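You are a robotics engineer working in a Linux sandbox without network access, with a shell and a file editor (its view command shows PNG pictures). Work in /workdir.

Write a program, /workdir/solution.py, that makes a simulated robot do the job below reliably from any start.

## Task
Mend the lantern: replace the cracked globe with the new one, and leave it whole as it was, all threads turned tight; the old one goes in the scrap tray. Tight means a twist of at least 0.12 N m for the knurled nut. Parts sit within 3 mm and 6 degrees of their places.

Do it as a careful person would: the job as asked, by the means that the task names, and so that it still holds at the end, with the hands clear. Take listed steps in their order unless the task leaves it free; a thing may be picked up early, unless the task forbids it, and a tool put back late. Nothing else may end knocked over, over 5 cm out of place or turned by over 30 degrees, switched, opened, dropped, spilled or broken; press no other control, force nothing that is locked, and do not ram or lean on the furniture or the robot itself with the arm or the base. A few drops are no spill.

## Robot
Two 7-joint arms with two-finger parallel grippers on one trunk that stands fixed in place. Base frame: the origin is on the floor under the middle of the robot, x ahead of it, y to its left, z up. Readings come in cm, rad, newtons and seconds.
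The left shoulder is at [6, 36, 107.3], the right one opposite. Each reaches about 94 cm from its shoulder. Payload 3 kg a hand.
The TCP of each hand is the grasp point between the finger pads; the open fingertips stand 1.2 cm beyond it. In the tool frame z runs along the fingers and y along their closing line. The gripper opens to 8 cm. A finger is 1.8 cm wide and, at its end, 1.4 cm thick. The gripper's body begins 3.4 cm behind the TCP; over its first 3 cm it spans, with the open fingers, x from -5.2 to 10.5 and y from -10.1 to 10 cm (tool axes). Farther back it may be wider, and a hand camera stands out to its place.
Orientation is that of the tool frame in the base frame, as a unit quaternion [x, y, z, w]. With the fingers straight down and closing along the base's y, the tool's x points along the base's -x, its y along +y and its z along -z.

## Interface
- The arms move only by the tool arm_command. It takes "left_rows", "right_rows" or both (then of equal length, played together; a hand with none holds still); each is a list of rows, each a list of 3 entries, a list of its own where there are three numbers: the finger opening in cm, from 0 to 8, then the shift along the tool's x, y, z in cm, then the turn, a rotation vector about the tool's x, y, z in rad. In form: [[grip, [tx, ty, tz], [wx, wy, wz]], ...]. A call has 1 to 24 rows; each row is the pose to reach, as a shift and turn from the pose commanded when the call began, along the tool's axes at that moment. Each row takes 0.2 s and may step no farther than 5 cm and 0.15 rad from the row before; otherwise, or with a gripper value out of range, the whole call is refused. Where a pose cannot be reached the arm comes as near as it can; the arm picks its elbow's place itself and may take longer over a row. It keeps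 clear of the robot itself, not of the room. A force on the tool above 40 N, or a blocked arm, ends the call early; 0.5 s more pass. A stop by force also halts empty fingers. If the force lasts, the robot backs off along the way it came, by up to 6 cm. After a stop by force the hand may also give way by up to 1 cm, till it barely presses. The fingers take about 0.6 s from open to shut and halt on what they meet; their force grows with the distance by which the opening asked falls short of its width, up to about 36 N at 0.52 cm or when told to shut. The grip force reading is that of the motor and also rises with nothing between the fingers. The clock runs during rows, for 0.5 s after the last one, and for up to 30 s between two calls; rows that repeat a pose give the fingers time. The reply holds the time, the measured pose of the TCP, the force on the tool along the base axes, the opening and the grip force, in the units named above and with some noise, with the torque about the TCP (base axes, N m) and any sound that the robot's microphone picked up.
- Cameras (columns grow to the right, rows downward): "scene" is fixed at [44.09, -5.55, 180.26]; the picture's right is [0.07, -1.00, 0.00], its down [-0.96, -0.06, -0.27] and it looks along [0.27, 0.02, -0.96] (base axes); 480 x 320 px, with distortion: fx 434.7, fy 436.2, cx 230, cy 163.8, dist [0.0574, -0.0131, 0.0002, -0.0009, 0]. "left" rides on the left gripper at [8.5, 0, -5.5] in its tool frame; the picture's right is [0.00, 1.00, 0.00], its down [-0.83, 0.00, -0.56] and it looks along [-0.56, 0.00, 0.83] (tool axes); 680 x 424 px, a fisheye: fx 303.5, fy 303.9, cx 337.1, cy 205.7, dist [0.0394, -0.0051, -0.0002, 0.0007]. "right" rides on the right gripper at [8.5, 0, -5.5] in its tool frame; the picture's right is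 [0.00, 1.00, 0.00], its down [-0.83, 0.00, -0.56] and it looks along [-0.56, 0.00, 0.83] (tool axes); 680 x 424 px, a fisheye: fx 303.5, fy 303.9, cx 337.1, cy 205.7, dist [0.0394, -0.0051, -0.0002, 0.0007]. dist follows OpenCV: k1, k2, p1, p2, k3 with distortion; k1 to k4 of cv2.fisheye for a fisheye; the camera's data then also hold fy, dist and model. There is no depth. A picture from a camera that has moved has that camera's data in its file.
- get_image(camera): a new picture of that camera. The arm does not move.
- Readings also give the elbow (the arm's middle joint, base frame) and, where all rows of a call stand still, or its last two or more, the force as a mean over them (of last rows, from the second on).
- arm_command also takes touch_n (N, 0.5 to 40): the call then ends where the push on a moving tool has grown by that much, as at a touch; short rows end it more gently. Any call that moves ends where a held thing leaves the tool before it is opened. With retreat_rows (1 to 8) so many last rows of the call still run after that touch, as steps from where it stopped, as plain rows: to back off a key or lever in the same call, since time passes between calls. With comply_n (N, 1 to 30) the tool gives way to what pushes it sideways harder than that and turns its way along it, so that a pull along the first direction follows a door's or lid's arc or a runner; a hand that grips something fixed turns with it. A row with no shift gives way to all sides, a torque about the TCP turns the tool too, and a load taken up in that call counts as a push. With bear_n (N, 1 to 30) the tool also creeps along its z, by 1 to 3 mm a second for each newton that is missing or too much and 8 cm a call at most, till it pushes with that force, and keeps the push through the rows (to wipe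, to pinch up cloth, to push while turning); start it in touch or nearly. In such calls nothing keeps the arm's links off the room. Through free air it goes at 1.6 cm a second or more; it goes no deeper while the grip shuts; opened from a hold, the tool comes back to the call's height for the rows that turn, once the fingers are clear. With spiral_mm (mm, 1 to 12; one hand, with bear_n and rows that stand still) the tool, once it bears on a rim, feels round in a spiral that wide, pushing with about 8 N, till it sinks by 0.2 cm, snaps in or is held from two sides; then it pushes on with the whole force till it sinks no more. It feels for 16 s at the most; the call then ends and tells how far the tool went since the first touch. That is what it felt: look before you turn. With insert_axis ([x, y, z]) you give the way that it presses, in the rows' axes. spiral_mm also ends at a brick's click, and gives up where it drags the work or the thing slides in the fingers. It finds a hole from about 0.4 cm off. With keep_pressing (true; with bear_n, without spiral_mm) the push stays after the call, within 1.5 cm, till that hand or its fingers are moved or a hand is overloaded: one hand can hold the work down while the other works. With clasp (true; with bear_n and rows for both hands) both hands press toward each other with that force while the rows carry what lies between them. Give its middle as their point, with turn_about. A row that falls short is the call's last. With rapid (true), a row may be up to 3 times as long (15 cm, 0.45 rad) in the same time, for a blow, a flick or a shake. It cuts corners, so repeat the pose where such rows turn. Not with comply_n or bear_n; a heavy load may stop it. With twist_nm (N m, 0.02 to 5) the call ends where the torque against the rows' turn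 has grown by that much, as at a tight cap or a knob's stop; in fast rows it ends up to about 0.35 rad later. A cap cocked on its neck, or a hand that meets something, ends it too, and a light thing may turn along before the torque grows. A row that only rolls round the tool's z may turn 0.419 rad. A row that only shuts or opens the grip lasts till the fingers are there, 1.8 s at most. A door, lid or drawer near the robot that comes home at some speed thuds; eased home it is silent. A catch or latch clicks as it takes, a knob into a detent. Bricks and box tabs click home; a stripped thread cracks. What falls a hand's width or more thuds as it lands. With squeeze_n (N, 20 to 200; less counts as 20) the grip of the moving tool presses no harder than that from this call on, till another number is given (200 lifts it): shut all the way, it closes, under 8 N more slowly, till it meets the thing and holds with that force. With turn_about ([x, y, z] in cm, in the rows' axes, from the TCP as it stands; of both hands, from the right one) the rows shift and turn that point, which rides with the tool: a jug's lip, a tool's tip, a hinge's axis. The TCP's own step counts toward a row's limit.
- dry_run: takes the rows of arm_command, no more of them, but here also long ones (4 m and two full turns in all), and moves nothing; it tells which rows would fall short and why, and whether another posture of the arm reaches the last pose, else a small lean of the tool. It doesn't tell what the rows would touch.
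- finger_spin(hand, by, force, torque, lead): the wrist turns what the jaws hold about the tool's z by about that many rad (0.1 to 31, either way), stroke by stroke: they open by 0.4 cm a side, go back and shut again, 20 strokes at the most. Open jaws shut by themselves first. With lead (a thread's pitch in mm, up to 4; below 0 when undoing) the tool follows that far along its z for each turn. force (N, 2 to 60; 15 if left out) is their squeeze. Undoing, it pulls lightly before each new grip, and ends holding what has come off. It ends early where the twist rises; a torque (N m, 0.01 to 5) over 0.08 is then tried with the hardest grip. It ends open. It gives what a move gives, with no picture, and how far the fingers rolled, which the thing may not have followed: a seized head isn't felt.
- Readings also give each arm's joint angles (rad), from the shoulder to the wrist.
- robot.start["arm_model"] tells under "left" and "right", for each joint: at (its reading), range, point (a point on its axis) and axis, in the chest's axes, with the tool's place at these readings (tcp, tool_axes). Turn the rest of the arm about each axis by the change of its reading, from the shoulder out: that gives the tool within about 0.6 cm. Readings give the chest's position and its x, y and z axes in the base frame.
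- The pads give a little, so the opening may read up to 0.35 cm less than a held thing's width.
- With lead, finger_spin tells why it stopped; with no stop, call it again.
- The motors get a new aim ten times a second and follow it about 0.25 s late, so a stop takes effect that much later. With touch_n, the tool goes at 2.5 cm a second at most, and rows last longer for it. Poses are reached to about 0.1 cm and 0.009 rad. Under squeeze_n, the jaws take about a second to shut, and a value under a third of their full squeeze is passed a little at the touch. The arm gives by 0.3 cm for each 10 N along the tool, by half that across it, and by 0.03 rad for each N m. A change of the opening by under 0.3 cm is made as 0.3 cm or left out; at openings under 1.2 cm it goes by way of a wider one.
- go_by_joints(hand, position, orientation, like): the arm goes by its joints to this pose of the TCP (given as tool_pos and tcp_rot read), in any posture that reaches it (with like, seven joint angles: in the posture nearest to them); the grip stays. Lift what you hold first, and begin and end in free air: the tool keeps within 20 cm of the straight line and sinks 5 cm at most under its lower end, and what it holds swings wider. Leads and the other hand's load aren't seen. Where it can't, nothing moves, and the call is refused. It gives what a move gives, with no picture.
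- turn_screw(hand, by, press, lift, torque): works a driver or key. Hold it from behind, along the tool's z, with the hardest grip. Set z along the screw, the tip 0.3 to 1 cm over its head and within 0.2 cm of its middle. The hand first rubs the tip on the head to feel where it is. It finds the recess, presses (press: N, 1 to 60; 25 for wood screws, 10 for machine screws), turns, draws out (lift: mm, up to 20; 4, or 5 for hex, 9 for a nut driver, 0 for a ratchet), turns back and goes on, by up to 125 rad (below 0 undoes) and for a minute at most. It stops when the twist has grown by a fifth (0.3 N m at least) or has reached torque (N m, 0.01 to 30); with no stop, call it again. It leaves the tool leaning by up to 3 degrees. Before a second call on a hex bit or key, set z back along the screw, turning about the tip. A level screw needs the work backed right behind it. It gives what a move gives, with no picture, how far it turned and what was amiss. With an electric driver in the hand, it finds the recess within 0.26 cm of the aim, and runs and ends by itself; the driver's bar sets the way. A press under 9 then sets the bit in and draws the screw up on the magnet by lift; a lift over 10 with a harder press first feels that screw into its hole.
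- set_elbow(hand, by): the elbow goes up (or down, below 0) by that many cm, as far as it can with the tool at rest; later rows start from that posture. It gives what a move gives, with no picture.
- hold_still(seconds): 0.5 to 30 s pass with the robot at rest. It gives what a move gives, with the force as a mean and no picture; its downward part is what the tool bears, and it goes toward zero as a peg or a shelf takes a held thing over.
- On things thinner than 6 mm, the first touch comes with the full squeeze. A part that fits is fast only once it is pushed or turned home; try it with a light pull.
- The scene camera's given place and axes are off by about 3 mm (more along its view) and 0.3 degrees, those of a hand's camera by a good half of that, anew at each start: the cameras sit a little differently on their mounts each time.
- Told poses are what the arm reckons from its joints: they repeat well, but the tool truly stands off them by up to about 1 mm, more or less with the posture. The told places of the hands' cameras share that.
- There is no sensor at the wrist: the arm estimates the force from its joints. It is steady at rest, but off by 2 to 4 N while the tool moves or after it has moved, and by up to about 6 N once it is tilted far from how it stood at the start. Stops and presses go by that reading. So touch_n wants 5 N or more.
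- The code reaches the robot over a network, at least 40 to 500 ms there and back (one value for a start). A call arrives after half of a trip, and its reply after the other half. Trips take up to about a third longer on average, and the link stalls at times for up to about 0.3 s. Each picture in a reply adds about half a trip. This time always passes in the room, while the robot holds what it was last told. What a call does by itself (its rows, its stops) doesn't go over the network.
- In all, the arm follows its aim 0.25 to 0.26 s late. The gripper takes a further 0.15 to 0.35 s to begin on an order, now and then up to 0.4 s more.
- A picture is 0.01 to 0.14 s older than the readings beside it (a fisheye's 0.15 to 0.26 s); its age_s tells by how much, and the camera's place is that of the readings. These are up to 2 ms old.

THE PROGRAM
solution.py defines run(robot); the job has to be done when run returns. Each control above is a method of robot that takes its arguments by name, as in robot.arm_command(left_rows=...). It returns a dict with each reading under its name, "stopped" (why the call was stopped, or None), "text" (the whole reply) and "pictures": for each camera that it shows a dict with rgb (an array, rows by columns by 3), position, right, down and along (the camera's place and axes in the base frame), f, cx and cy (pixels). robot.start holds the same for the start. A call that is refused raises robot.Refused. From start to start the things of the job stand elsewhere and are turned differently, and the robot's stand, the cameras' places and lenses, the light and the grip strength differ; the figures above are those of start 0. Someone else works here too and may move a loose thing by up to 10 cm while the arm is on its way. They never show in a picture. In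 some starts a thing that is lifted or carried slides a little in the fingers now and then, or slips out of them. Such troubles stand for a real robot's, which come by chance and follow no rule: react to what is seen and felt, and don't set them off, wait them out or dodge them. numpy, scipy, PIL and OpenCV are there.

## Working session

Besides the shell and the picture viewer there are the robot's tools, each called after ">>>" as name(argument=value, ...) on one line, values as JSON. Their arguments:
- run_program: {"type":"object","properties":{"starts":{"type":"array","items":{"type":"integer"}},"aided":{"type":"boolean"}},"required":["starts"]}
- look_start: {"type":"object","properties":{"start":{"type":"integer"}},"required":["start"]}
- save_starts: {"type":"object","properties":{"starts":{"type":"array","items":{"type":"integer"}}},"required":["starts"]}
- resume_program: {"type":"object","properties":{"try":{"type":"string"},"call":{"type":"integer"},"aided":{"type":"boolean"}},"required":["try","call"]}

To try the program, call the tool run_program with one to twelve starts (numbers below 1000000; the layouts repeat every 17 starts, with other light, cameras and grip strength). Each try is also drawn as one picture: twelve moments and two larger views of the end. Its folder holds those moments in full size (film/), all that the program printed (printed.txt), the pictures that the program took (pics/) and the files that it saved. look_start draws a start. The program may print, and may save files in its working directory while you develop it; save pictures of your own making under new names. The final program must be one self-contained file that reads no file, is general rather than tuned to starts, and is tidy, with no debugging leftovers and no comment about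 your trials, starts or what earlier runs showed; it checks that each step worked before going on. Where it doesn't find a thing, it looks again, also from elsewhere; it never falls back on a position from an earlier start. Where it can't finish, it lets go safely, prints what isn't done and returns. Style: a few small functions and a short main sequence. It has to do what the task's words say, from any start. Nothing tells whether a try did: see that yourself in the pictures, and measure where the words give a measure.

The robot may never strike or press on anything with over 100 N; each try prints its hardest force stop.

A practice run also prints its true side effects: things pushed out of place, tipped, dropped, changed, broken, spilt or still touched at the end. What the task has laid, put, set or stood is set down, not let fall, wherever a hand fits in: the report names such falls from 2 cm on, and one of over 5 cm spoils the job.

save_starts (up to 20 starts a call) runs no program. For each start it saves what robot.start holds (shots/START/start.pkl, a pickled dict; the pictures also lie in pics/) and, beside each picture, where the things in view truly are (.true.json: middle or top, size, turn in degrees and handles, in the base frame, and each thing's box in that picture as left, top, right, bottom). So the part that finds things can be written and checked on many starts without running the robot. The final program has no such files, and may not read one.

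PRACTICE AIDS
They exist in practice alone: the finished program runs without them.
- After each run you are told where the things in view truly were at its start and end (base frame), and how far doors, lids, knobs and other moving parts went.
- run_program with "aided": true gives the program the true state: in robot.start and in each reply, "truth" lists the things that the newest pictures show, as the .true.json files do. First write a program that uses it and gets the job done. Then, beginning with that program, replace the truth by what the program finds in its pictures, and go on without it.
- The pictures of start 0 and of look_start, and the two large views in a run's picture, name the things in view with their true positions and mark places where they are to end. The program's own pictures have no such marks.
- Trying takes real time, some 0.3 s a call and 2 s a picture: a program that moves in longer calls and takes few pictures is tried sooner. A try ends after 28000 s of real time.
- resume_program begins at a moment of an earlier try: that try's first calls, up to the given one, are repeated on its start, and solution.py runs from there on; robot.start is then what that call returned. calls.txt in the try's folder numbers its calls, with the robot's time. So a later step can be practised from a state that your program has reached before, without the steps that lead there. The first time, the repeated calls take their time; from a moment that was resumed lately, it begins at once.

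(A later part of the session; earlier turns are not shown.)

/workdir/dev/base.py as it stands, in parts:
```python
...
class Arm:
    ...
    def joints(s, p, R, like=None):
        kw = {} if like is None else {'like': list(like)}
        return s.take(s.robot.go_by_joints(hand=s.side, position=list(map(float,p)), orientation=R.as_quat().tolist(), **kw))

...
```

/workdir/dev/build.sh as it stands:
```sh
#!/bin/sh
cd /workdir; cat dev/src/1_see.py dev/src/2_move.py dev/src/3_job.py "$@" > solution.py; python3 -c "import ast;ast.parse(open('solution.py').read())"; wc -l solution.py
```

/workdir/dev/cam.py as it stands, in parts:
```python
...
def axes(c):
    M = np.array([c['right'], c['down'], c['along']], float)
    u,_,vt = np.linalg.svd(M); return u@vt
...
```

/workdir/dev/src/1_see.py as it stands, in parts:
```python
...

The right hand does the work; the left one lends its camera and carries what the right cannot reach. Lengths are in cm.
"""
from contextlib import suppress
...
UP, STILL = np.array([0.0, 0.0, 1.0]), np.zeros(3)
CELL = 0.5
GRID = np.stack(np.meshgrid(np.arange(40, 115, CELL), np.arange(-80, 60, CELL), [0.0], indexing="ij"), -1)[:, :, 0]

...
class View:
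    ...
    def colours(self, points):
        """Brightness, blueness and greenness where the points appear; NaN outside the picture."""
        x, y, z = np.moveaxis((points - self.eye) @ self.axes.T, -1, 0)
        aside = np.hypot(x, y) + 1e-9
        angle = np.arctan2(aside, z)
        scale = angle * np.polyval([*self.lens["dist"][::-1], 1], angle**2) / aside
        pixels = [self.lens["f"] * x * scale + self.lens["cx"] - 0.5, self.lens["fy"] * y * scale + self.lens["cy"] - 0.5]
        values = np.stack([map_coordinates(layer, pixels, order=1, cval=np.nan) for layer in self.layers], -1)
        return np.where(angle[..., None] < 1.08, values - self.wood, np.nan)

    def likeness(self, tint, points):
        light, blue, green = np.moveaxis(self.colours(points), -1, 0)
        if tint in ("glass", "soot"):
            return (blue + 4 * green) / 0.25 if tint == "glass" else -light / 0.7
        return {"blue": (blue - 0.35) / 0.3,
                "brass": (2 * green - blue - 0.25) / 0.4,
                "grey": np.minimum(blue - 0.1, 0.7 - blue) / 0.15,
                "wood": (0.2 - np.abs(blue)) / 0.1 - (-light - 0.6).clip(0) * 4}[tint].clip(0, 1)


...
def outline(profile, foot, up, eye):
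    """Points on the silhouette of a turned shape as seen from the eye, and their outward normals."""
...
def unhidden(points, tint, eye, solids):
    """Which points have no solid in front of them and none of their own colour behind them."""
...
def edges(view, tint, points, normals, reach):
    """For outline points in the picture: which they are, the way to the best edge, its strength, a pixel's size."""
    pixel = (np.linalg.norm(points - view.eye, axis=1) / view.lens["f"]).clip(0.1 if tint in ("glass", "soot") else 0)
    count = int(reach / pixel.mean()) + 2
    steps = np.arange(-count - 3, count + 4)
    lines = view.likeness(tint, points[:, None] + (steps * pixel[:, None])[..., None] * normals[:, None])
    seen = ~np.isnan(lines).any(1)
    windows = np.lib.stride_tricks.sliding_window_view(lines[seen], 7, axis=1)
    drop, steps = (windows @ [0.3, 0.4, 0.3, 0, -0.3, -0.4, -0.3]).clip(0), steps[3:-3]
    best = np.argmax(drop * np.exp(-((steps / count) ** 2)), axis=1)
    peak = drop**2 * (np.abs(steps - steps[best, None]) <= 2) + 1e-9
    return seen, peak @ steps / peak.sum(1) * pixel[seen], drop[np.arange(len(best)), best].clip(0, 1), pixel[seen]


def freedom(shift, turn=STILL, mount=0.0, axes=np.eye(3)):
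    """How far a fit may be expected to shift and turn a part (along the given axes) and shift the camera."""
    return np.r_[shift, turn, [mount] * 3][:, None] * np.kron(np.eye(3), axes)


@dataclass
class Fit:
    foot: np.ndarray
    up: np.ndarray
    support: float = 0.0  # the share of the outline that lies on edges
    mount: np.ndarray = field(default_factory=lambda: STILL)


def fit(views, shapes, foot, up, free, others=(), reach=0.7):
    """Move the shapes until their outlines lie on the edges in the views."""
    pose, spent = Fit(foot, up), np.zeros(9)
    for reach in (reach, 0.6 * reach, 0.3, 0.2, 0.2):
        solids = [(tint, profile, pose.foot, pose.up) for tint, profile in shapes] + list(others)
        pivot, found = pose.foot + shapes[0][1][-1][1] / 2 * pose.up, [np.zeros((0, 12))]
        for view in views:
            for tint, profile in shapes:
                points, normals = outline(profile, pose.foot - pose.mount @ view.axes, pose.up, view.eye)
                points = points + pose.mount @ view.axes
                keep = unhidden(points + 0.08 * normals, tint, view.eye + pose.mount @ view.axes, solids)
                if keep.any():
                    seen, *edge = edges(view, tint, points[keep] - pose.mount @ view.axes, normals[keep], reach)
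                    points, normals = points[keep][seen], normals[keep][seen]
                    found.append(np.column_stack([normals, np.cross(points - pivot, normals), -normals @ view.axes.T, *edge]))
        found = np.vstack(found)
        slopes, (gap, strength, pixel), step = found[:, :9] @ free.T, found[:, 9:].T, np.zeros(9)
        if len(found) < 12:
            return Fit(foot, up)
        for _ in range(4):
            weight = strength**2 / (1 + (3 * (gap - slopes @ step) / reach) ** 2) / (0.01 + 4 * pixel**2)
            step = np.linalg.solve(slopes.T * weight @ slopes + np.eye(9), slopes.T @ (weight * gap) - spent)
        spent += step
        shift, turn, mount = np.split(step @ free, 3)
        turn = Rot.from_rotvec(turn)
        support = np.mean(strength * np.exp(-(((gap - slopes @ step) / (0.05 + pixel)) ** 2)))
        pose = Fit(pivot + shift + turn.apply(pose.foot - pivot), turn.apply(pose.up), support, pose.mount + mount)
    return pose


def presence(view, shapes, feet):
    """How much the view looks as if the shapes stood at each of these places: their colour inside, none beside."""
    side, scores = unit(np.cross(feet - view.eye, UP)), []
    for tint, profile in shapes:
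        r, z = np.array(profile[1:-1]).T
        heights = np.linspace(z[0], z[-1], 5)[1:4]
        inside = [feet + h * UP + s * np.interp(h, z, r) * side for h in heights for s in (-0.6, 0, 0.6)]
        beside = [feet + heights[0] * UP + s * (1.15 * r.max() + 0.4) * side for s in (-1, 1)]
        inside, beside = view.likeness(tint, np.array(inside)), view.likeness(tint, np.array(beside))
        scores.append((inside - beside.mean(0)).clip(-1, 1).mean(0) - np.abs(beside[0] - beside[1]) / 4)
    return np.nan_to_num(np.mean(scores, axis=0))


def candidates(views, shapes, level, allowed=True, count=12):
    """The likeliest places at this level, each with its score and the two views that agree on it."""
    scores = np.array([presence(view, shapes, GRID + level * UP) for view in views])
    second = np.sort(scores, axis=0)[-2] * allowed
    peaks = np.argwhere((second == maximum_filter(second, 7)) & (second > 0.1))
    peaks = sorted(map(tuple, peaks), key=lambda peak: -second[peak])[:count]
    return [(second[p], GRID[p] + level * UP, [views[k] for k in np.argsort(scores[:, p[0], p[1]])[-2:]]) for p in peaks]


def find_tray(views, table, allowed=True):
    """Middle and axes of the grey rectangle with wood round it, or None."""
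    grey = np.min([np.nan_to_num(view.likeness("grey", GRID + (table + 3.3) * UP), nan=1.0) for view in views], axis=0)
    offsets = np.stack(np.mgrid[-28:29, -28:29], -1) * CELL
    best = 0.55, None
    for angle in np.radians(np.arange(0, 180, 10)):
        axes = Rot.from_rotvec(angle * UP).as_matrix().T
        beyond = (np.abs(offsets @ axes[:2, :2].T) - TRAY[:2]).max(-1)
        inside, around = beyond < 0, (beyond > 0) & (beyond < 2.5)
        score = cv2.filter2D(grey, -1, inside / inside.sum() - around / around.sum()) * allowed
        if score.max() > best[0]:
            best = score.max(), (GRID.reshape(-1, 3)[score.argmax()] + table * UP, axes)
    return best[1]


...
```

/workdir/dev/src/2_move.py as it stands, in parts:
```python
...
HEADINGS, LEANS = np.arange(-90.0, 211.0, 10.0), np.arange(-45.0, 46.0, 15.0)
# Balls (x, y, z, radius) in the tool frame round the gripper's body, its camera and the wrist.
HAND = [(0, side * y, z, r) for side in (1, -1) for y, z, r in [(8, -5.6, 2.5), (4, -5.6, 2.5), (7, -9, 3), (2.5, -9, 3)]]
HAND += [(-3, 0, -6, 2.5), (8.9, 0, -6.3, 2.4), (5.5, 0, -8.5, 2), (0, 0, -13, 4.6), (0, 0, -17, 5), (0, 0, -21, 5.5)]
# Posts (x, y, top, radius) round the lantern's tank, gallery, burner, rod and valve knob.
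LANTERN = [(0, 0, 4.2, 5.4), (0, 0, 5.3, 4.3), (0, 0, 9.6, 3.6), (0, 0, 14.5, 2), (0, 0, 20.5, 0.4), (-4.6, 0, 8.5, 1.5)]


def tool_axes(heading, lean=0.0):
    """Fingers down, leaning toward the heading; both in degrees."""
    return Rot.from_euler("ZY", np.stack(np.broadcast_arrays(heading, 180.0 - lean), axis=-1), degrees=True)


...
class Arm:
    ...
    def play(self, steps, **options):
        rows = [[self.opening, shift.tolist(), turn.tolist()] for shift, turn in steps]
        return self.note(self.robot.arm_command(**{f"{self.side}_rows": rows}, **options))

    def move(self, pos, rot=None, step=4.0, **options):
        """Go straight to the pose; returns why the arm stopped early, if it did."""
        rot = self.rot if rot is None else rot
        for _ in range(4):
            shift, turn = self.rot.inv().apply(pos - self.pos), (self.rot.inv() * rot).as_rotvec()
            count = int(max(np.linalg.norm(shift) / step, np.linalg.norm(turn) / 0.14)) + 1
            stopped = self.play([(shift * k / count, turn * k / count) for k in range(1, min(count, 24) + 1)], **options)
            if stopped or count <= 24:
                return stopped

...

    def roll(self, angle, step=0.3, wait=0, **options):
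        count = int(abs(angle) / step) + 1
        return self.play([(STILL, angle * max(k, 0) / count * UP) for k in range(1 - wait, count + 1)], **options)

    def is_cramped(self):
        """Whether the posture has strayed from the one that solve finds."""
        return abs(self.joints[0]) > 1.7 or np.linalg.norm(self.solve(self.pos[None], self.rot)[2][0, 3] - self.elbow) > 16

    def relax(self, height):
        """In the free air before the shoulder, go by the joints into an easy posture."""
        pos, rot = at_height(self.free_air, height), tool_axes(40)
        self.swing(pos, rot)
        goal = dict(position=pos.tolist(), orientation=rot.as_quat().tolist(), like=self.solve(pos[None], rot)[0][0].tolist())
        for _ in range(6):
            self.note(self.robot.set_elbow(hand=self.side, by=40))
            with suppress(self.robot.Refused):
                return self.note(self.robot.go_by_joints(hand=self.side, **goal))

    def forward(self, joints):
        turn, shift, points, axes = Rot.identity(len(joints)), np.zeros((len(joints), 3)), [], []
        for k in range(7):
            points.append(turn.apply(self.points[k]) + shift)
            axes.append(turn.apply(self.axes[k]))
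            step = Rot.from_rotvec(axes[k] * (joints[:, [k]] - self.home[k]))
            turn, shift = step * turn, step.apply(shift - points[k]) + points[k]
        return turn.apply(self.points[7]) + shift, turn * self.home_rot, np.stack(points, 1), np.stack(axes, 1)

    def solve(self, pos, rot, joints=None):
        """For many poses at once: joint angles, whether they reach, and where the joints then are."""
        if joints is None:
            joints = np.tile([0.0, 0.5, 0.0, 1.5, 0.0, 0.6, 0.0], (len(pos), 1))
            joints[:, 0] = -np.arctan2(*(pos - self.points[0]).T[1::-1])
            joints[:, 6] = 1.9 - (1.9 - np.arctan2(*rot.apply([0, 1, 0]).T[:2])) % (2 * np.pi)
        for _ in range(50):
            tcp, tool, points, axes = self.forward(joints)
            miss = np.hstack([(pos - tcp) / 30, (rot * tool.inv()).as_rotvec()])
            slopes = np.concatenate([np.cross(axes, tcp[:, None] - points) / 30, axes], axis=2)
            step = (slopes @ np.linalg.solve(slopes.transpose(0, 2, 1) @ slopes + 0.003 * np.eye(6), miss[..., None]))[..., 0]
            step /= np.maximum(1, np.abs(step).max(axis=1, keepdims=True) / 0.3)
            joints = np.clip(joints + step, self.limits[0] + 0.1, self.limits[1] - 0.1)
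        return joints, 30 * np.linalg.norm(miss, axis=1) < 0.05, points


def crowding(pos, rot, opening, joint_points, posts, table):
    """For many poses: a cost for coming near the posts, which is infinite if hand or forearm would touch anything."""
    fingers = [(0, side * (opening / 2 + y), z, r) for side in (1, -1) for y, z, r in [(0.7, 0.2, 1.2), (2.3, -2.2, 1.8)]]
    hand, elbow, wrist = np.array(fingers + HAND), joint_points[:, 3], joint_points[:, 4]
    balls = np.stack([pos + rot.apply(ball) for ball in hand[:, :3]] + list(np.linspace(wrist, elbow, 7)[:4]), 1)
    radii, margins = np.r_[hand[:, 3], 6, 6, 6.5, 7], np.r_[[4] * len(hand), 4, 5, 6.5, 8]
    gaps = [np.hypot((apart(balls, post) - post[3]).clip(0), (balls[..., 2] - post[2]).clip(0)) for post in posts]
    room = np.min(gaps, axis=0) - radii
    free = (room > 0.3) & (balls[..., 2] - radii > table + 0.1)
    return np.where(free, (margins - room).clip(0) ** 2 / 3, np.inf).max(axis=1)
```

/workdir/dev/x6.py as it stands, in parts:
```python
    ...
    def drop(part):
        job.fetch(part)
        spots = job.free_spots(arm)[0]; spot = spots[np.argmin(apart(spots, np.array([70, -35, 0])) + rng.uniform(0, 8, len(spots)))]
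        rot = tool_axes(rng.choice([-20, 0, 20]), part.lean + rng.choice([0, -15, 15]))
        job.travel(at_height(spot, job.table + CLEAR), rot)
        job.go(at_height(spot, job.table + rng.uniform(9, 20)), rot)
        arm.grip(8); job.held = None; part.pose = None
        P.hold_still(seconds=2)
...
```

```bash
cd /workdir/dev; cp -r src /tmp/v/src_029; python3 - <<'E'
def rep(a,b):
    global s
    assert s.count(a)==1,(s.count(a),a); s=s.replace(a,b)
p='src/1_see.py'; s=open(p).read()
rep('''The right hand does the work; the left one lends its camera and carries what the right cannot reach. Lengths are in cm.''',
'''The right hand does the work; the left one lends its camera and carries what the right cannot reach.
Things are found by fitting their outlines to the hand cameras' pictures. Lengths are in cm, in the base frame.''')
rep('''CELL = 0.5
GRID =''','''CELL = 0.5  # of the grid on which the table is searched and mapped
GRID =''')
rep('''        aside = np.hypot(x, y) + 1e-9
        angle = np.arctan2(aside, z)
        scale = angle * np.polyval([*self.lens["dist"][::-1], 1], angle**2) / aside
        pixels = [self.lens["f"] * x * scale + self.lens["cx"] - 0.5, self.lens["fy"] * y * scale + self.lens["cy"] - 0.5]
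''','''        lens, aside = self.lens, np.hypot(x, y) + 1e-9
        angle = np.arctan2(aside, z)
        scale = angle * np.polyval([*lens["dist"][::-1], 1], angle**2) / aside
        pixels = [lens["f"] * x * scale + lens["cx"] - 0.5, lens["fy"] * y * scale + lens["cy"] - 0.5]
''')
rep('''    def likeness(self, tint, points):
''','''    def likeness(self, tint, points):
        """How much the picture looks like this material where the points appear."""
''')
i=s.index('@dataclass\nclass Fit:'); k=s.index('def presence(')
s=s[:i]+'''@dataclass
class Fit:
    """The pose of a turned shape, and the shift of the camera on its mount that goes with it."""
    foot: np.ndarray
    up: np.ndarray
    support: float = 0.0  # the share of the outline that lies on edges
    mount: np.ndarray = field(default_factory=lambda: STILL)


def evidence(view, shapes, pose, pivot, others, reach):
    """A row for each visible outline point: how it moves with shift, turn and mount, and the edge found near it."""
    solids = [(tint, profile, pose.foot, pose.up) for tint, profile in shapes] + list(others)
    offset = pose.mount @ view.axes
    for tint, profile in shapes:
        points, normals = outline(profile, pose.foot, pose.up, view.eye + offset)
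        keep = unhidden(points + 0.08 * normals, tint, view.eye + offset, solids)
        if keep.any():
            seen, *edge = edges(view, tint, points[keep] - offset, normals[keep], reach)
            points, normals = points[keep][seen], normals[keep][seen]
            yield from np.column_stack([normals, np.cross(points - pivot, normals), -normals @ view.axes.T, *edge])


def fit(views, shapes, foot, up, free, others=(), reach=0.7):
    """Move the shapes, within their freedom, until their outlines lie on the edges in the views."""
    pose, spent = Fit(foot, up), np.zeros(9)
    for reach in (reach, 0.6 * reach, 0.3, 0.2, 0.2):
        pivot = pose.foot + shapes[0][1][-1][1] / 2 * pose.up
        found = np.array([row for view in views for row in evidence(view, shapes, pose, pivot, others, reach)])
        if len(found) < 12:
            return Fit(foot, up)
        slopes, (gap, strength, pixel), step = found[:, :9] @ free.T, found[:, 9:].T, np.zeros(9)
        for _ in range(4):
            weight = strength**2 / (1 + (3 * (gap - slopes @ step) / reach) ** 2) / (0.01 + 4 * pixel**2)
            step = np.linalg.solve(slopes.T * weight @ slopes + np.eye(9), slopes.T @ (weight * gap) - spent)
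        spent += step
        shift, turn, mount = np.split(step @ free, 3)
        turn = Rot.from_rotvec(turn)
        support = np.mean(strength * np.exp(-(((gap - slopes @ step) / (0.05 + pixel)) ** 2)))
        pose = Fit(pivot + shift + turn.apply(pose.foot - pivot), turn.apply(pose.up), support, pose.mount + mount)
    return pose


def best(fits):
    return max(fits, key=lambda pose: pose.support, default=Fit(STILL, UP))


'''+s[k:]
rep('''def freedom(shift, turn=STILL, mount=0.0, axes=np.eye(3)):
    """How far a fit may be expected to shift and turn a part (along the given axes) and shift the camera."""
    return np.r_[shift, turn, [mount] * 3][:, None] * np.kron(np.eye(3), axes)
''','''def freedom(shift, turn=STILL, mount=0.0):
    """How far a fit may be expected to shift and turn a part, and to shift the camera."""
    return np.r_[shift, turn, [mount] * 3]
''')
rep("found[:, :9] @ free.T","found[:, :9] * free")
rep("np.split(step @ free, 3)","np.split(step * free, 3)")
rep('''    best = np.argmax(drop * np.exp(-((steps / count) ** 2)), axis=1)
    peak = drop**2 * (np.abs(steps - steps[best, None]) <= 2) + 1e-9
    return seen, peak @ steps / peak.sum(1) * pixel[seen], drop[np.arange(len(best)), best].clip(0, 1), pixel[seen]
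''','''    edge = np.argmax(drop * np.exp(-((steps / count) ** 2)), axis=1)
    peak = drop**2 * (np.abs(steps - steps[edge, None]) <= 2) + 1e-9
    return seen, peak @ steps / peak.sum(1) * pixel[seen], drop[np.arange(len(edge)), edge].clip(0, 1), pixel[seen]
''')
rep('''    """The likeliest places at this level, each with its score and the two views that agree on it."""''',
    '''    """The likeliest places at this level, each with the two views that agree on it."""''')
rep('''    peaks = sorted(map(tuple, peaks), key=lambda peak: -second[peak])[:count]
    return [(second[p], GRID[p] + level * UP, [views[k] for k in np.argsort(scores[:, p[0], p[1]])[-2:]]) for p in peaks]
''','''    for i, j in sorted(map(tuple, peaks), key=lambda peak: -second[peak])[:count]:
        yield GRID[i, j] + level * UP, [views[k] for k in np.argsort(scores[:, i, j])[-2:]]
''')
rep('''    best = 0.55, None
''','''    record, tray = 0.55, None
''')
rep('''        if score.max() > best[0]:
            best = score.max(), (GRID.reshape(-1, 3)[score.argmax()] + table * UP, axes)
    return best[1]
''','''        if score.max() > record:
            record, tray = score.max(), (GRID.reshape(-1, 3)[score.argmax()] + table * UP, axes)
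    return tray
''')
open(p,'w').write(s)

p='src/2_move.py'; s=open(p).read()
i=s.index('# Balls (x, y, z, radius)'); k=s.index('def tool_axes(')
s=s[:i]+'''# Balls (x, y, z, radius) in the tool frame round the gripper's body, its camera and the wrist.
HAND = [(0, 8, -5.6, 2.5), (0, 4, -5.6, 2.5), (0, -4, -5.6, 2.5), (0, -8, -5.6, 2.5), (-3, 0, -6, 2.5),
        (0, 7, -9, 3), (0, 2.5, -9, 3), (0, -2.5, -9, 3), (0, -7, -9, 3),
        (8.9, 0, -6.3, 2.4), (5.5, 0, -8.5, 2), (0, 0, -13, 4.6), (0, 0, -17, 5), (0, 0, -21, 5.5)]
FINGER = [(0.7, 0.2, 1.2), (2.3, -2.2, 1.8)]  # balls (y beyond the pad, z, radius)
# Posts (x, y, top, radius) round the lantern's tank, gallery, burner, rod and valve knob.
LANTERN = [(0, 0, 4.2, 5.4), (0, 0, 5.3, 4.3), (0, 0, 9.6, 3.6),
           (0, 0, 14.5, 2), (0, 0, 20.5, 0.4), (-4.6, 0, 8.5, 1.5)]


'''+s[k:]
rep('''            stopped = self.play([(shift * k / count, turn * k / count) for k in range(1, min(count, 24) + 1)], **options)
''','''            shares = np.arange(1, count + 1)[:24] / count
            stopped = self.play([(share * shift, share * turn) for share in shares], **options)
''')
rep('''        return abs(self.joints[0]) > 1.7 or np.linalg.norm(self.solve(self.pos[None], self.rot)[2][0, 3] - self.elbow) > 16
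''','''        _, _, points = self.solve(self.pos[None], self.rot)
        return abs(self.joints[0]) > 1.7 or np.linalg.norm(points[0, 3] - self.elbow) > 16
''')
rep('''        goal = dict(position=pos.tolist(), orientation=rot.as_quat().tolist(), like=self.solve(pos[None], rot)[0][0].tolist())
''','''        joints, _, _ = self.solve(pos[None], rot)
        goal = dict(position=pos.tolist(), orientation=rot.as_quat().tolist(), like=joints[0].tolist())
''')
rep('''            step = (slopes @ np.linalg.solve(slopes.transpose(0, 2, 1) @ slopes + 0.003 * np.eye(6), miss[..., None]))[..., 0]
''','''            damped = slopes.transpose(0, 2, 1) @ slopes + 0.003 * np.eye(6)
            step = (slopes @ np.linalg.solve(damped, miss[..., None]))[..., 0]
''')
rep('''for y, z, r in [(0.7, 0.2, 1.2), (2.3, -2.2, 1.8)]]
    hand''','''for y, z, r in FINGER]
    hand''')
rep('''    def forward(self, joints):
''','''    def forward(self, joints):
        """For many postures: the tool's place and axes, and a point on each joint's axis with that axis."""
''')
rep('''    def roll(self, angle, step=0.3, wait=0, **options):
''','''    def roll(self, angle, step=0.3, wait=0, **options):
        """Turn about the tool's z, after so many rows of waiting."""
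''')
open(p,'w').write(s)
E
grep -n "axes=" src/3_job.py; grep -n "best" src/3_job.py
```

```text
75:        """The best places to put a part down, and what each costs: roomy, near the hands and within their reach."""
81:        best = np.argsort(cost)[:14]
82:        return at_height(GRID[::8, ::8].reshape(-1, 3)[best], self.table), cost[best]
116:        """The best of all the ways in which the part can lie there; a tilted one counts for less, being one of many."""
121:        def best_of(starts):
129:        pose = best_of((at_height(middle - part.height / 2 * up, level - part.underside(up)), up) for up in ups)
132:            pose = best_of((pose.foot + share * along, pose.up) for share in np.linspace(-0.5, 0.5, 7))
165:        best = np.argmin(cost)
166:        if np.isinf(cost[best]):
168:        return best
226:            best = self.choose(pos, rot, cost, 0, self.arm.opening, self.posts() + [np.r_[point + 4 * UP, 4]])
227:            self.travel(pos[best], rot[best])
229:            cost = cost + 10 * np.exp(-(((heading - heading[best]) / 50) ** 2))
237:            best = self.choose(pos, rot, (HEADINGS / 45) ** 2, 0, self.arm.opening, self.posts())
238:            self.travel(pos[best], rot[best])
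334:        best = self.choose(self.grasp_point(part, rot), rot, cost, part.standoff, part.opening, self.posts(part))
335:        rot, arm.opening = rot[best], part.opening
342:        if not min(part.width, part.height) - 0.5 < arm.width < widths[best] + 0.5:
386:        best = self.choose(tool_point(rot, spots[spot]), rot, cost, part.standoff, part.opening, self.posts())
387:        rot, spot = rot[best], spots[spot[best]]
400:        part.pose = Fit(spot, UP) if tilt(up[best]) < 25 else None
409:        best = self.choose(self.seat(part) - rot.apply(self.hold.foot), rot, cost, part.standoff, part.opening, self.posts(part))
410:        rot = rot[best]
```

```bash
cd /workdir/dev; cat build.sh; cat src/1_see.py
```

```text
#!/bin/sh
cd /workdir; cat dev/src/1_see.py dev/src/2_move.py dev/src/3_job.py "$@" > solution.py; python3 -c "import ast;ast.parse(open('solution.py').read())"; wc -l solution.py
"""Mend the lantern: nut and hood off, cracked globe into the scrap tray, new globe in, hood on, nut tight.

The right hand does the work; the left one lends its camera and carries what the right cannot reach.
Things are found by fitting their outlines to the hand cameras' pictures. Lengths are in cm, in the base frame.
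"""
from contextlib import suppress
from dataclasses import dataclass, field
from itertools import chain

import cv2
import numpy as np
from scipy.ndimage import distance_transform_edt, label, map_coordinates, maximum_filter
from scipy.spatial.transform import Rotation as Rot

UP, STILL = np.array([0.0, 0.0, 1.0]), np.zeros(3)
CELL = 0.5  # of the grid on which the table is searched and mapped
GRID = np.stack(np.meshgrid(np.arange(40, 115, CELL), np.arange(-80, 60, CELL), [0.0], indexing="ij"), -1)[:, :, 0]

# The parts are turned shapes: a colour and a profile of (radius, height) pairs from foot to top.
NUT = [(0, 0), (0.88, 0), (0.88, 0.6), (1.2, 0.601), (1.2, 1.73), (0.83, 2.1), (0, 2.1)]
HOOD = [(0, 0.15), (4.96, 0.15), (4.96, 0.3), (1.9, 2.3), (1.9, 4.0), (0, 4.0)]
GLOBE = [(0, 0), (2.8, 0), (2.8, 7.5), (0, 7.5)]
TANK = [(0, 0.6), (5.08, 0.6), (5.08, 3.8), (4.7, 4.5), (2.3, 5.9), (0, 5.9)]
ROD = [(0, 15.0), (0.26, 15.0), (0.26, 20.4), (0, 20.4)]
TRAY = np.array([6.5, 8.5, 3.5])  # half width, half length, height
PITCH = 0.1  # of the nut's thread
MATCH = 0.3  # the least support for which a part counts as seen


class Mishap(Exception):
    """A step went wrong in a way that a fresh attempt may cure."""


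class OutOfReach(Mishap):
    """The working hand has no free way to a place; the other one may have."""


def unit(vectors):
    return vectors / np.maximum(np.linalg.norm(vectors, axis=-1, keepdims=True), 1e-9)


def apart(a, b):
    """Horizontal distance."""
    return np.linalg.norm(a[..., :2] - b[..., :2], axis=-1)


def tilt(up):
    """Degrees from the vertical."""
    return np.degrees(np.arccos(up[..., 2].clip(-1, 1)))


def at_height(points, z):
    return points + (z - points[..., 2])[..., None] * UP


def raised(profile, height):
    return [(r, z + height) for r, z in profile]


def combinations(*values):
    return [axis.ravel() for axis in np.meshgrid(*values)]


# ---------------------------------------------------------------- seeing

class View:
    """A hand camera's picture; colours are taken relative to the wood of the table."""

    def __init__(self, picture, wood=0.0, mount=STILL):
        self.lens, self.wood = picture, wood
        self.axes = Rot.from_matrix([picture["right"], picture["down"], picture["along"]]).as_matrix()
        self.eye = picture["position"] + mount @ self.axes
        red, green, blue = np.log(cv2.GaussianBlur(picture["rgb"].astype(np.float32), (0, 0), 0.8) + 12).T
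        self.layers = green, blue - red, green - (red + blue) / 2

    def colours(self, points):
        """Brightness, blueness and greenness where the points appear; NaN outside the picture."""
        x, y, z = np.moveaxis((points - self.eye) @ self.axes.T, -1, 0)
        lens, aside = self.lens, np.hypot(x, y) + 1e-9
        angle = np.arctan2(aside, z)
        scale = angle * np.polyval([*lens["dist"][::-1], 1], angle**2) / aside
        pixels = [lens["f"] * x * scale + lens["cx"] - 0.5, lens["fy"] * y * scale + lens["cy"] - 0.5]
        values = np.stack([map_coordinates(layer, pixels, order=1, cval=np.nan) for layer in self.layers], -1)
        return np.where(angle[..., None] < 1.08, values - self.wood, np.nan)

    def likeness(self, tint, points):
        """How much the picture looks like this material where the points appear."""
        light, blue, green = np.moveaxis(self.colours(points), -1, 0)
        if tint in ("glass", "soot"):
            return (blue + 4 * green) / 0.25 if tint == "glass" else -light / 0.7
        return {"blue": (blue - 0.35) / 0.3,
                "brass": (2 * green - blue - 0.25) / 0.4,
                "grey": np.minimum(blue - 0.1, 0.7 - blue) / 0.15,
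                "wood": (0.2 - np.abs(blue)) / 0.1 - (-light - 0.6).clip(0) * 4}[tint].clip(0, 1)


def spokes(up, toward):
    """Two directions square to the axis and to each other, the first as near to the given one as it can be."""
    front = toward - (toward @ up) * up
    return unit(np.array([front, np.cross(up, front)]))


def outline(profile, foot, up, eye):
    """Points on the silhouette of a turned shape as seen from the eye, and their outward normals."""
    r, z = np.array(profile, float).T
    nr, nz = unit(np.c_[np.diff(z), -np.diff(r)]).T
    level = spokes(up, eye - foot)
    distance, height = (eye - foot) @ level[0] + 1e-9, (eye - foot) @ up
    spacing, points, normals = 0.06 + r.max() / 12, [], []
    for k in range(1, len(nr)):
        grazing = (r[k] - nz[k] * (height - z[k]) / nr[k]) / distance if nr[k] else np.inf
        if abs(grazing) < 1:
            count = int(np.hypot(r[k + 1] - r[k], z[k + 1] - z[k]) / spacing) + 3
            flank = np.linspace((r[k], z[k]), (r[k + 1], z[k + 1]), count)[1:-1]
            for side in (-1, 1):
                plane = np.array([(grazing, side * np.sqrt(1 - grazing**2)) @ level, up])
                points.append(flank @ plane)
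                normals.append(np.tile((nr[k], nz[k]) @ plane, (len(flank), 1)))
        if nr[k - 1] * nz[k] > nz[k - 1] * nr[k]:
            angles = np.arange(0, 2 * np.pi, spacing / r[k])
            out = np.c_[np.cos(angles), np.sin(angles)] @ level
            rim = r[k] * out + z[k] * up
            ray, below, above = foot + rim - eye, nr[k - 1] * out + nz[k - 1] * up, nr[k] * out + nz[k] * up
            across = unit(np.cross(np.cross(up, out), ray))
            shows = (below * ray).sum(1) * (above * ray).sum(1) < 0
            points.append(rim[shows])
            normals.append((across * np.sign((across * (below + above)).sum(1, keepdims=True)))[shows])
    return foot + np.vstack(points), np.vstack(normals)


def unhidden(points, tint, eye, solids):
    """Which points have no solid in front of them and none of their own colour behind them."""
    free = np.ones(len(points), bool)
    for colour, profile, foot, up in solids:
        depths = np.arange(-20, 20 if colour == tint else 0, 0.4)
        sight = points[:, None] + depths[:, None] * unit(points - eye)[:, None] - foot
        height, (r, z) = sight @ up, np.array(profile[1:-1]).T
        free &= ((sight**2).sum(-1) - height**2 >= np.interp(height, z, r, 0, 0) ** 2 - 1e-6).all(1)
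    return free


def edges(view, tint, points, normals, reach):
    """For outline points in the picture: which they are, the way to the best edge, its strength, a pixel's size."""
    pixel = (np.linalg.norm(points - view.eye, axis=1) / view.lens["f"]).clip(0.1 if tint in ("glass", "soot") else 0)
    count = int(reach / pixel.mean()) + 2
    steps = np.arange(-count - 3, count + 4)
    lines = view.likeness(tint, points[:, None] + (steps * pixel[:, None])[..., None] * normals[:, None])
    seen = ~np.isnan(lines).any(1)
    windows = np.lib.stride_tricks.sliding_window_view(lines[seen], 7, axis=1)
    drop, steps = (windows @ [0.3, 0.4, 0.3, 0, -0.3, -0.4, -0.3]).clip(0), steps[3:-3]
    edge = np.argmax(drop * np.exp(-((steps / count) ** 2)), axis=1)
    peak = drop**2 * (np.abs(steps - steps[edge, None]) <= 2) + 1e-9
    return seen, peak @ steps / peak.sum(1) * pixel[seen], drop[np.arange(len(edge)), edge].clip(0, 1), pixel[seen]


def freedom(shift, turn=STILL, mount=0.0):
    """How far a fit may be expected to shift and turn a part, and to shift the camera."""
    return np.r_[shift, turn, [mount] * 3]


@dataclass
class Fit:
    """The pose of a turned shape, and the shift of the camera on its mount that goes with it."""
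    foot: np.ndarray
    up: np.ndarray
    support: float = 0.0  # the share of the outline that lies on edges
    mount: np.ndarray = field(default_factory=lambda: STILL)


def evidence(view, shapes, pose, pivot, others, reach):
    """A row for each visible outline point: how it moves with shift, turn and mount, and the edge found near it."""
    solids = [(tint, profile, pose.foot, pose.up) for tint, profile in shapes] + list(others)
    offset = pose.mount @ view.axes
    for tint, profile in shapes:
        points, normals = outline(profile, pose.foot, pose.up, view.eye + offset)
        keep = unhidden(points + 0.08 * normals, tint, view.eye + offset, solids)
        if keep.any():
            seen, *edge = edges(view, tint, points[keep] - offset, normals[keep], reach)
            points, normals = points[keep][seen], normals[keep][seen]
            yield from np.column_stack([normals, np.cross(points - pivot, normals), -normals @ view.axes.T, *edge])


def fit(views, shapes, foot, up, free, others=(), reach=0.7):
    """Move the shapes, within their freedom, until their outlines lie on the edges in the views."""
    pose, spent = Fit(foot, up), np.zeros(9)
    for reach in (reach, 0.6 * reach, 0.3, 0.2, 0.2):
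        pivot = pose.foot + shapes[0][1][-1][1] / 2 * pose.up
        found = np.array([row for view in views for row in evidence(view, shapes, pose, pivot, others, reach)])
        if len(found) < 12:
            return Fit(foot, up)
        slopes, (gap, strength, pixel), step = found[:, :9] * free, found[:, 9:].T, np.zeros(9)
        for _ in range(4):
            weight = strength**2 / (1 + (3 * (gap - slopes @ step) / reach) ** 2) / (0.01 + 4 * pixel**2)
            step = np.linalg.solve(slopes.T * weight @ slopes + np.eye(9), slopes.T @ (weight * gap) - spent)
        spent += step
        shift, turn, mount = np.split(step * free, 3)
        turn = Rot.from_rotvec(turn)
        support = np.mean(strength * np.exp(-(((gap - slopes @ step) / (0.05 + pixel)) ** 2)))
        pose = Fit(pivot + shift + turn.apply(pose.foot - pivot), turn.apply(pose.up), support, pose.mount + mount)
    return pose


def best(fits):
    return max(fits, key=lambda pose: pose.support, default=Fit(STILL, UP))


def presence(view, shapes, feet):
    """How much the view looks as if the shapes stood at each of these places: their colour inside, none beside."""
    side, scores = unit(np.cross(feet - view.eye, UP)), []
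    for tint, profile in shapes:
        r, z = np.array(profile[1:-1]).T
        heights = np.linspace(z[0], z[-1], 5)[1:4]
        inside = [feet + h * UP + s * np.interp(h, z, r) * side for h in heights for s in (-0.6, 0, 0.6)]
        beside = [feet + heights[0] * UP + s * (1.15 * r.max() + 0.4) * side for s in (-1, 1)]
        inside, beside = view.likeness(tint, np.array(inside)), view.likeness(tint, np.array(beside))
        scores.append((inside - beside.mean(0)).clip(-1, 1).mean(0) - np.abs(beside[0] - beside[1]) / 4)
    return np.nan_to_num(np.mean(scores, axis=0))


def candidates(views, shapes, level, allowed=True, count=12):
    """The likeliest places at this level, each with the two views that agree on it."""
    scores = np.array([presence(view, shapes, GRID + level * UP) for view in views])
    second = np.sort(scores, axis=0)[-2] * allowed
    peaks = np.argwhere((second == maximum_filter(second, 7)) & (second > 0.1))
    for i, j in sorted(map(tuple, peaks), key=lambda peak: -second[peak])[:count]:
        yield GRID[i, j] + level * UP, [views[k] for k in np.argsort(scores[:, i, j])[-2:]]


def find_tray(views, table, allowed=True):
    """Middle and axes of the grey rectangle with wood round it, or None."""
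    grey = np.min([np.nan_to_num(view.likeness("grey", GRID + (table + 3.3) * UP), nan=1.0) for view in views], axis=0)
    offsets = np.stack(np.mgrid[-28:29, -28:29], -1) * CELL
    record, tray = 0.55, None
    for angle in np.radians(np.arange(0, 180, 10)):
        axes = Rot.from_rotvec(angle * UP).as_matrix().T
        beyond = (np.abs(offsets @ axes[:2, :2].T) - TRAY[:2]).max(-1)
        inside, around = beyond < 0, (beyond > 0) & (beyond < 2.5)
        score = cv2.filter2D(grey, -1, inside / inside.sum() - around / around.sum()) * allowed
        if score.max() > record:
            record, tray = score.max(), (GRID.reshape(-1, 3)[score.argmax()] + table * UP, axes)
    return tray


def depth_in(region):
    """How far each cell of the grid lies inside the region."""
    return distance_transform_edt(np.pad(region, 1))[1:-1, 1:-1] * CELL


def map_table(views, table):
    """The cells that are table top, the bare ones, and those under something bulky."""
    wood = [cv2.GaussianBlur(np.nan_to_num(view.likeness("wood", GRID + table * UP)), (0, 0), 1.5) for view in views]
    patches = label(np.max(wood, axis=0) > 0.7)[0]
    bare = (patches == np.bincount(patches[patches > 0], minlength=1).argmax()).astype(np.uint8)
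    top = cv2.fillConvexPoly(np.zeros_like(bare), cv2.convexHull(cv2.findNonZero(bare)), 1) > 0
    return top, bare > 0, distance_transform_edt(depth_in(top > bare) < 3.5) * CELL <= 3.5
```

```bash
cd /workdir/dev; cat src/2_move.py
```

```text
# ---------------------------------------------------------------- moving

CLEAR = 29.0  # height above the table at which the hand and its load pass over everything
LOWEST = 1.65  # height above the table at which the fingertips just clear it
HEADINGS, LEANS = np.arange(-90.0, 211.0, 10.0), np.arange(-45.0, 46.0, 15.0)
# Balls (x, y, z, radius) in the tool frame round the gripper's body, its camera and the wrist.
HAND = [(0, 8, -5.6, 2.5), (0, 4, -5.6, 2.5), (0, -4, -5.6, 2.5), (0, -8, -5.6, 2.5), (-3, 0, -6, 2.5),
        (0, 7, -9, 3), (0, 2.5, -9, 3), (0, -2.5, -9, 3), (0, -7, -9, 3),
        (8.9, 0, -6.3, 2.4), (5.5, 0, -8.5, 2), (0, 0, -13, 4.6), (0, 0, -17, 5), (0, 0, -21, 5.5)]
FINGER = [(0.7, 0.2, 1.2), (2.3, -2.2, 1.8)]  # balls (y beyond the pad, z, radius)
# Posts (x, y, top, radius) round the lantern's tank, gallery, burner, rod and valve knob.
LANTERN = [(0, 0, 4.2, 5.4), (0, 0, 5.3, 4.3), (0, 0, 9.6, 3.6),
           (0, 0, 14.5, 2), (0, 0, 20.5, 0.4), (-4.6, 0, 8.5, 1.5)]


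def tool_axes(heading, lean=0.0):
    """Fingers down, leaning toward the heading; both in degrees."""
    return Rot.from_euler("ZY", np.stack(np.broadcast_arrays(heading, 180.0 - lean), axis=-1), degrees=True)


def bearing(rot):
    """Heading and lean of the tool's axes, the heading within the range of the wrist."""
    yaw, lean, _ = rot.as_euler("ZYX", degrees=True)
    return np.array([(yaw - 60) % 360 - 120, lean])


class Arm:
    """One arm: its latest readings, its moves and its kinematics."""

    def __init__(self, robot, side):
        self.robot, self.side, self.opening, self.mount = robot, side, 8.0, STILL
        self.note(robot.start)
        model, chest = robot.start["arm_model"][side], np.array(robot.start["chest axes"])
        self.home, self.limits = np.array(model["at"]), np.array(model["range"]).T
        self.limits[0, 3] = 0.45  # the elbow is never quite straight
        self.points = np.array(model["point"] + [model["tcp"]]) @ chest + robot.start["chest position"]
        self.axes, self.free_air = np.array(model["axis"]) @ chest, self.points[0] + (50, 0, 0)
        self.home_rot = Rot.from_matrix((np.array(model["tool_axes"]) @ chest).T)
        picture, ahead = robot.start["pictures"][side], at_height(GRID[40:90, 70:200], self.points[0, 2] - 33)
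        self.wood = np.nanmedian(View(picture).colours(ahead), axis=(0, 1))
        self.first_view = View(picture, self.wood)

    def note(self, reply):
        self.pos = np.array(reply[f"{self.side}_tool_pos"])
        self.rot = Rot.from_quat(reply[f"{self.side}_tcp_rot"])
        self.width = reply[f"{self.side}_width"]
        self.joints, self.elbow = np.array(reply[f"{self.side}_joint angles"]), np.array(reply[f"{self.side}_elbow"])
        return reply["stopped"]

    def look(self):
        return View(self.robot.get_image(camera=self.side)["pictures"][self.side], self.wood, self.mount)

    def play(self, steps, **options):
        rows = [[self.opening, shift.tolist(), turn.tolist()] for shift, turn in steps]
        return self.note(self.robot.arm_command(**{f"{self.side}_rows": rows}, **options))

    def move(self, pos, rot=None, step=4.0, **options):
        """Go straight to the pose; returns why the arm stopped early, if it did."""
        rot = self.rot if rot is None else rot
        for _ in range(4):
            shift, turn = self.rot.inv().apply(pos - self.pos), (self.rot.inv() * rot).as_rotvec()
            count = int(max(np.linalg.norm(shift) / step, np.linalg.norm(turn) / 0.14)) + 1
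            shares = np.arange(1, count + 1)[:24] / count
            stopped = self.play([(share * shift, share * turn) for share in shares], **options)
            if stopped or count <= 24:
                return stopped

    def swing(self, pos, rot):
        """Like move, but the hand turns the way round that the wrist allows."""
        start, end = np.r_[self.pos, bearing(self.rot)], np.r_[pos, bearing(rot)]
        legs = np.linspace(start, end, int(abs(end[3] - start[3]) / 110) + 2)[1:]
        legs[:-1, :2] += 0.4 * (self.free_air - legs[:-1, :3])[:, :2]
        return any(self.move(leg[:3], tool_axes(*leg[3:])) for leg in legs)

    def stand_by(self):
        """Wait before the shoulder, with the camera on the table."""
        outward = np.sign(self.points[0, 1])
        self.swing(self.points[0] + (36, 2 * outward, 6), tool_axes(-25 * outward, 20))

    def is_at(self, pos, rot):
        return np.linalg.norm(pos - self.pos) < 0.7 and (self.rot.inv() * rot).magnitude() < 0.06

    def advance(self, distance):
        """Shift the aim along the tool, whatever the load on it."""
        self.play([(distance * share * UP, STILL) for share in (0.5, 1)])

    def grip(self, opening):
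        self.opening = float(opening)
        self.play([(STILL, STILL)])

    def roll(self, angle, step=0.3, wait=0, **options):
        """Turn about the tool's z, after so many rows of waiting."""
        count = int(abs(angle) / step) + 1
        return self.play([(STILL, angle * max(k, 0) / count * UP) for k in range(1 - wait, count + 1)], **options)

    def is_cramped(self):
        """Whether the posture has strayed from the one that solve finds."""
        _, _, points = self.solve(self.pos[None], self.rot)
        return abs(self.joints[0]) > 1.7 or np.linalg.norm(points[0, 3] - self.elbow) > 16

    def relax(self, height):
        """In the free air before the shoulder, go by the joints into an easy posture."""
        pos, rot = at_height(self.free_air, height), tool_axes(40)
        self.swing(pos, rot)
        joints, _, _ = self.solve(pos[None], rot)
        goal = dict(position=pos.tolist(), orientation=rot.as_quat().tolist(), like=joints[0].tolist())
        for _ in range(6):
            self.note(self.robot.set_elbow(hand=self.side, by=40))
            with suppress(self.robot.Refused):
                return self.note(self.robot.go_by_joints(hand=self.side, **goal))

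    def forward(self, joints):
        """For many postures: the tool's place and axes, and a point on each joint's axis with that axis."""
        turn, shift, points, axes = Rot.identity(len(joints)), np.zeros((len(joints), 3)), [], []
        for k in range(7):
            points.append(turn.apply(self.points[k]) + shift)
            axes.append(turn.apply(self.axes[k]))
            step = Rot.from_rotvec(axes[k] * (joints[:, [k]] - self.home[k]))
            turn, shift = step * turn, step.apply(shift - points[k]) + points[k]
        return turn.apply(self.points[7]) + shift, turn * self.home_rot, np.stack(points, 1), np.stack(axes, 1)

    def solve(self, pos, rot, joints=None):
        """For many poses at once: joint angles, whether they reach, and where the joints then are."""
        if joints is None:
            joints = np.tile([0.0, 0.5, 0.0, 1.5, 0.0, 0.6, 0.0], (len(pos), 1))
            joints[:, 0] = -np.arctan2(*(pos - self.points[0]).T[1::-1])
            joints[:, 6] = 1.9 - (1.9 - np.arctan2(*rot.apply([0, 1, 0]).T[:2])) % (2 * np.pi)
        for _ in range(50):
            tcp, tool, points, axes = self.forward(joints)
            miss = np.hstack([(pos - tcp) / 30, (rot * tool.inv()).as_rotvec()])
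            slopes = np.concatenate([np.cross(axes, tcp[:, None] - points) / 30, axes], axis=2)
            damped = slopes.transpose(0, 2, 1) @ slopes + 0.003 * np.eye(6)
            step = (slopes @ np.linalg.solve(damped, miss[..., None]))[..., 0]
            step /= np.maximum(1, np.abs(step).max(axis=1, keepdims=True) / 0.3)
            joints = np.clip(joints + step, self.limits[0] + 0.1, self.limits[1] - 0.1)
        return joints, 30 * np.linalg.norm(miss, axis=1) < 0.05, points


def crowding(pos, rot, opening, joint_points, posts, table):
    """For many poses: a cost for coming near the posts, which is infinite if hand or forearm would touch anything."""
    fingers = [(0, side * (opening / 2 + y), z, r) for side in (1, -1) for y, z, r in FINGER]
    hand, elbow, wrist = np.array(fingers + HAND), joint_points[:, 3], joint_points[:, 4]
    balls = np.stack([pos + rot.apply(ball) for ball in hand[:, :3]] + list(np.linspace(wrist, elbow, 7)[:4]), 1)
    radii, margins = np.r_[hand[:, 3], 6, 6, 6.5, 7], np.r_[[4] * len(hand), 4, 5, 6.5, 8]
    gaps = [np.hypot((apart(balls, post) - post[3]).clip(0), (balls[..., 2] - post[2]).clip(0)) for post in posts]
    room = np.min(gaps, axis=0) - radii
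    free = (room > 0.3) & (balls[..., 2] - radii > table + 0.1)
    return np.where(free, (margins - room).clip(0) ** 2 / 3, np.inf).max(axis=1)
```

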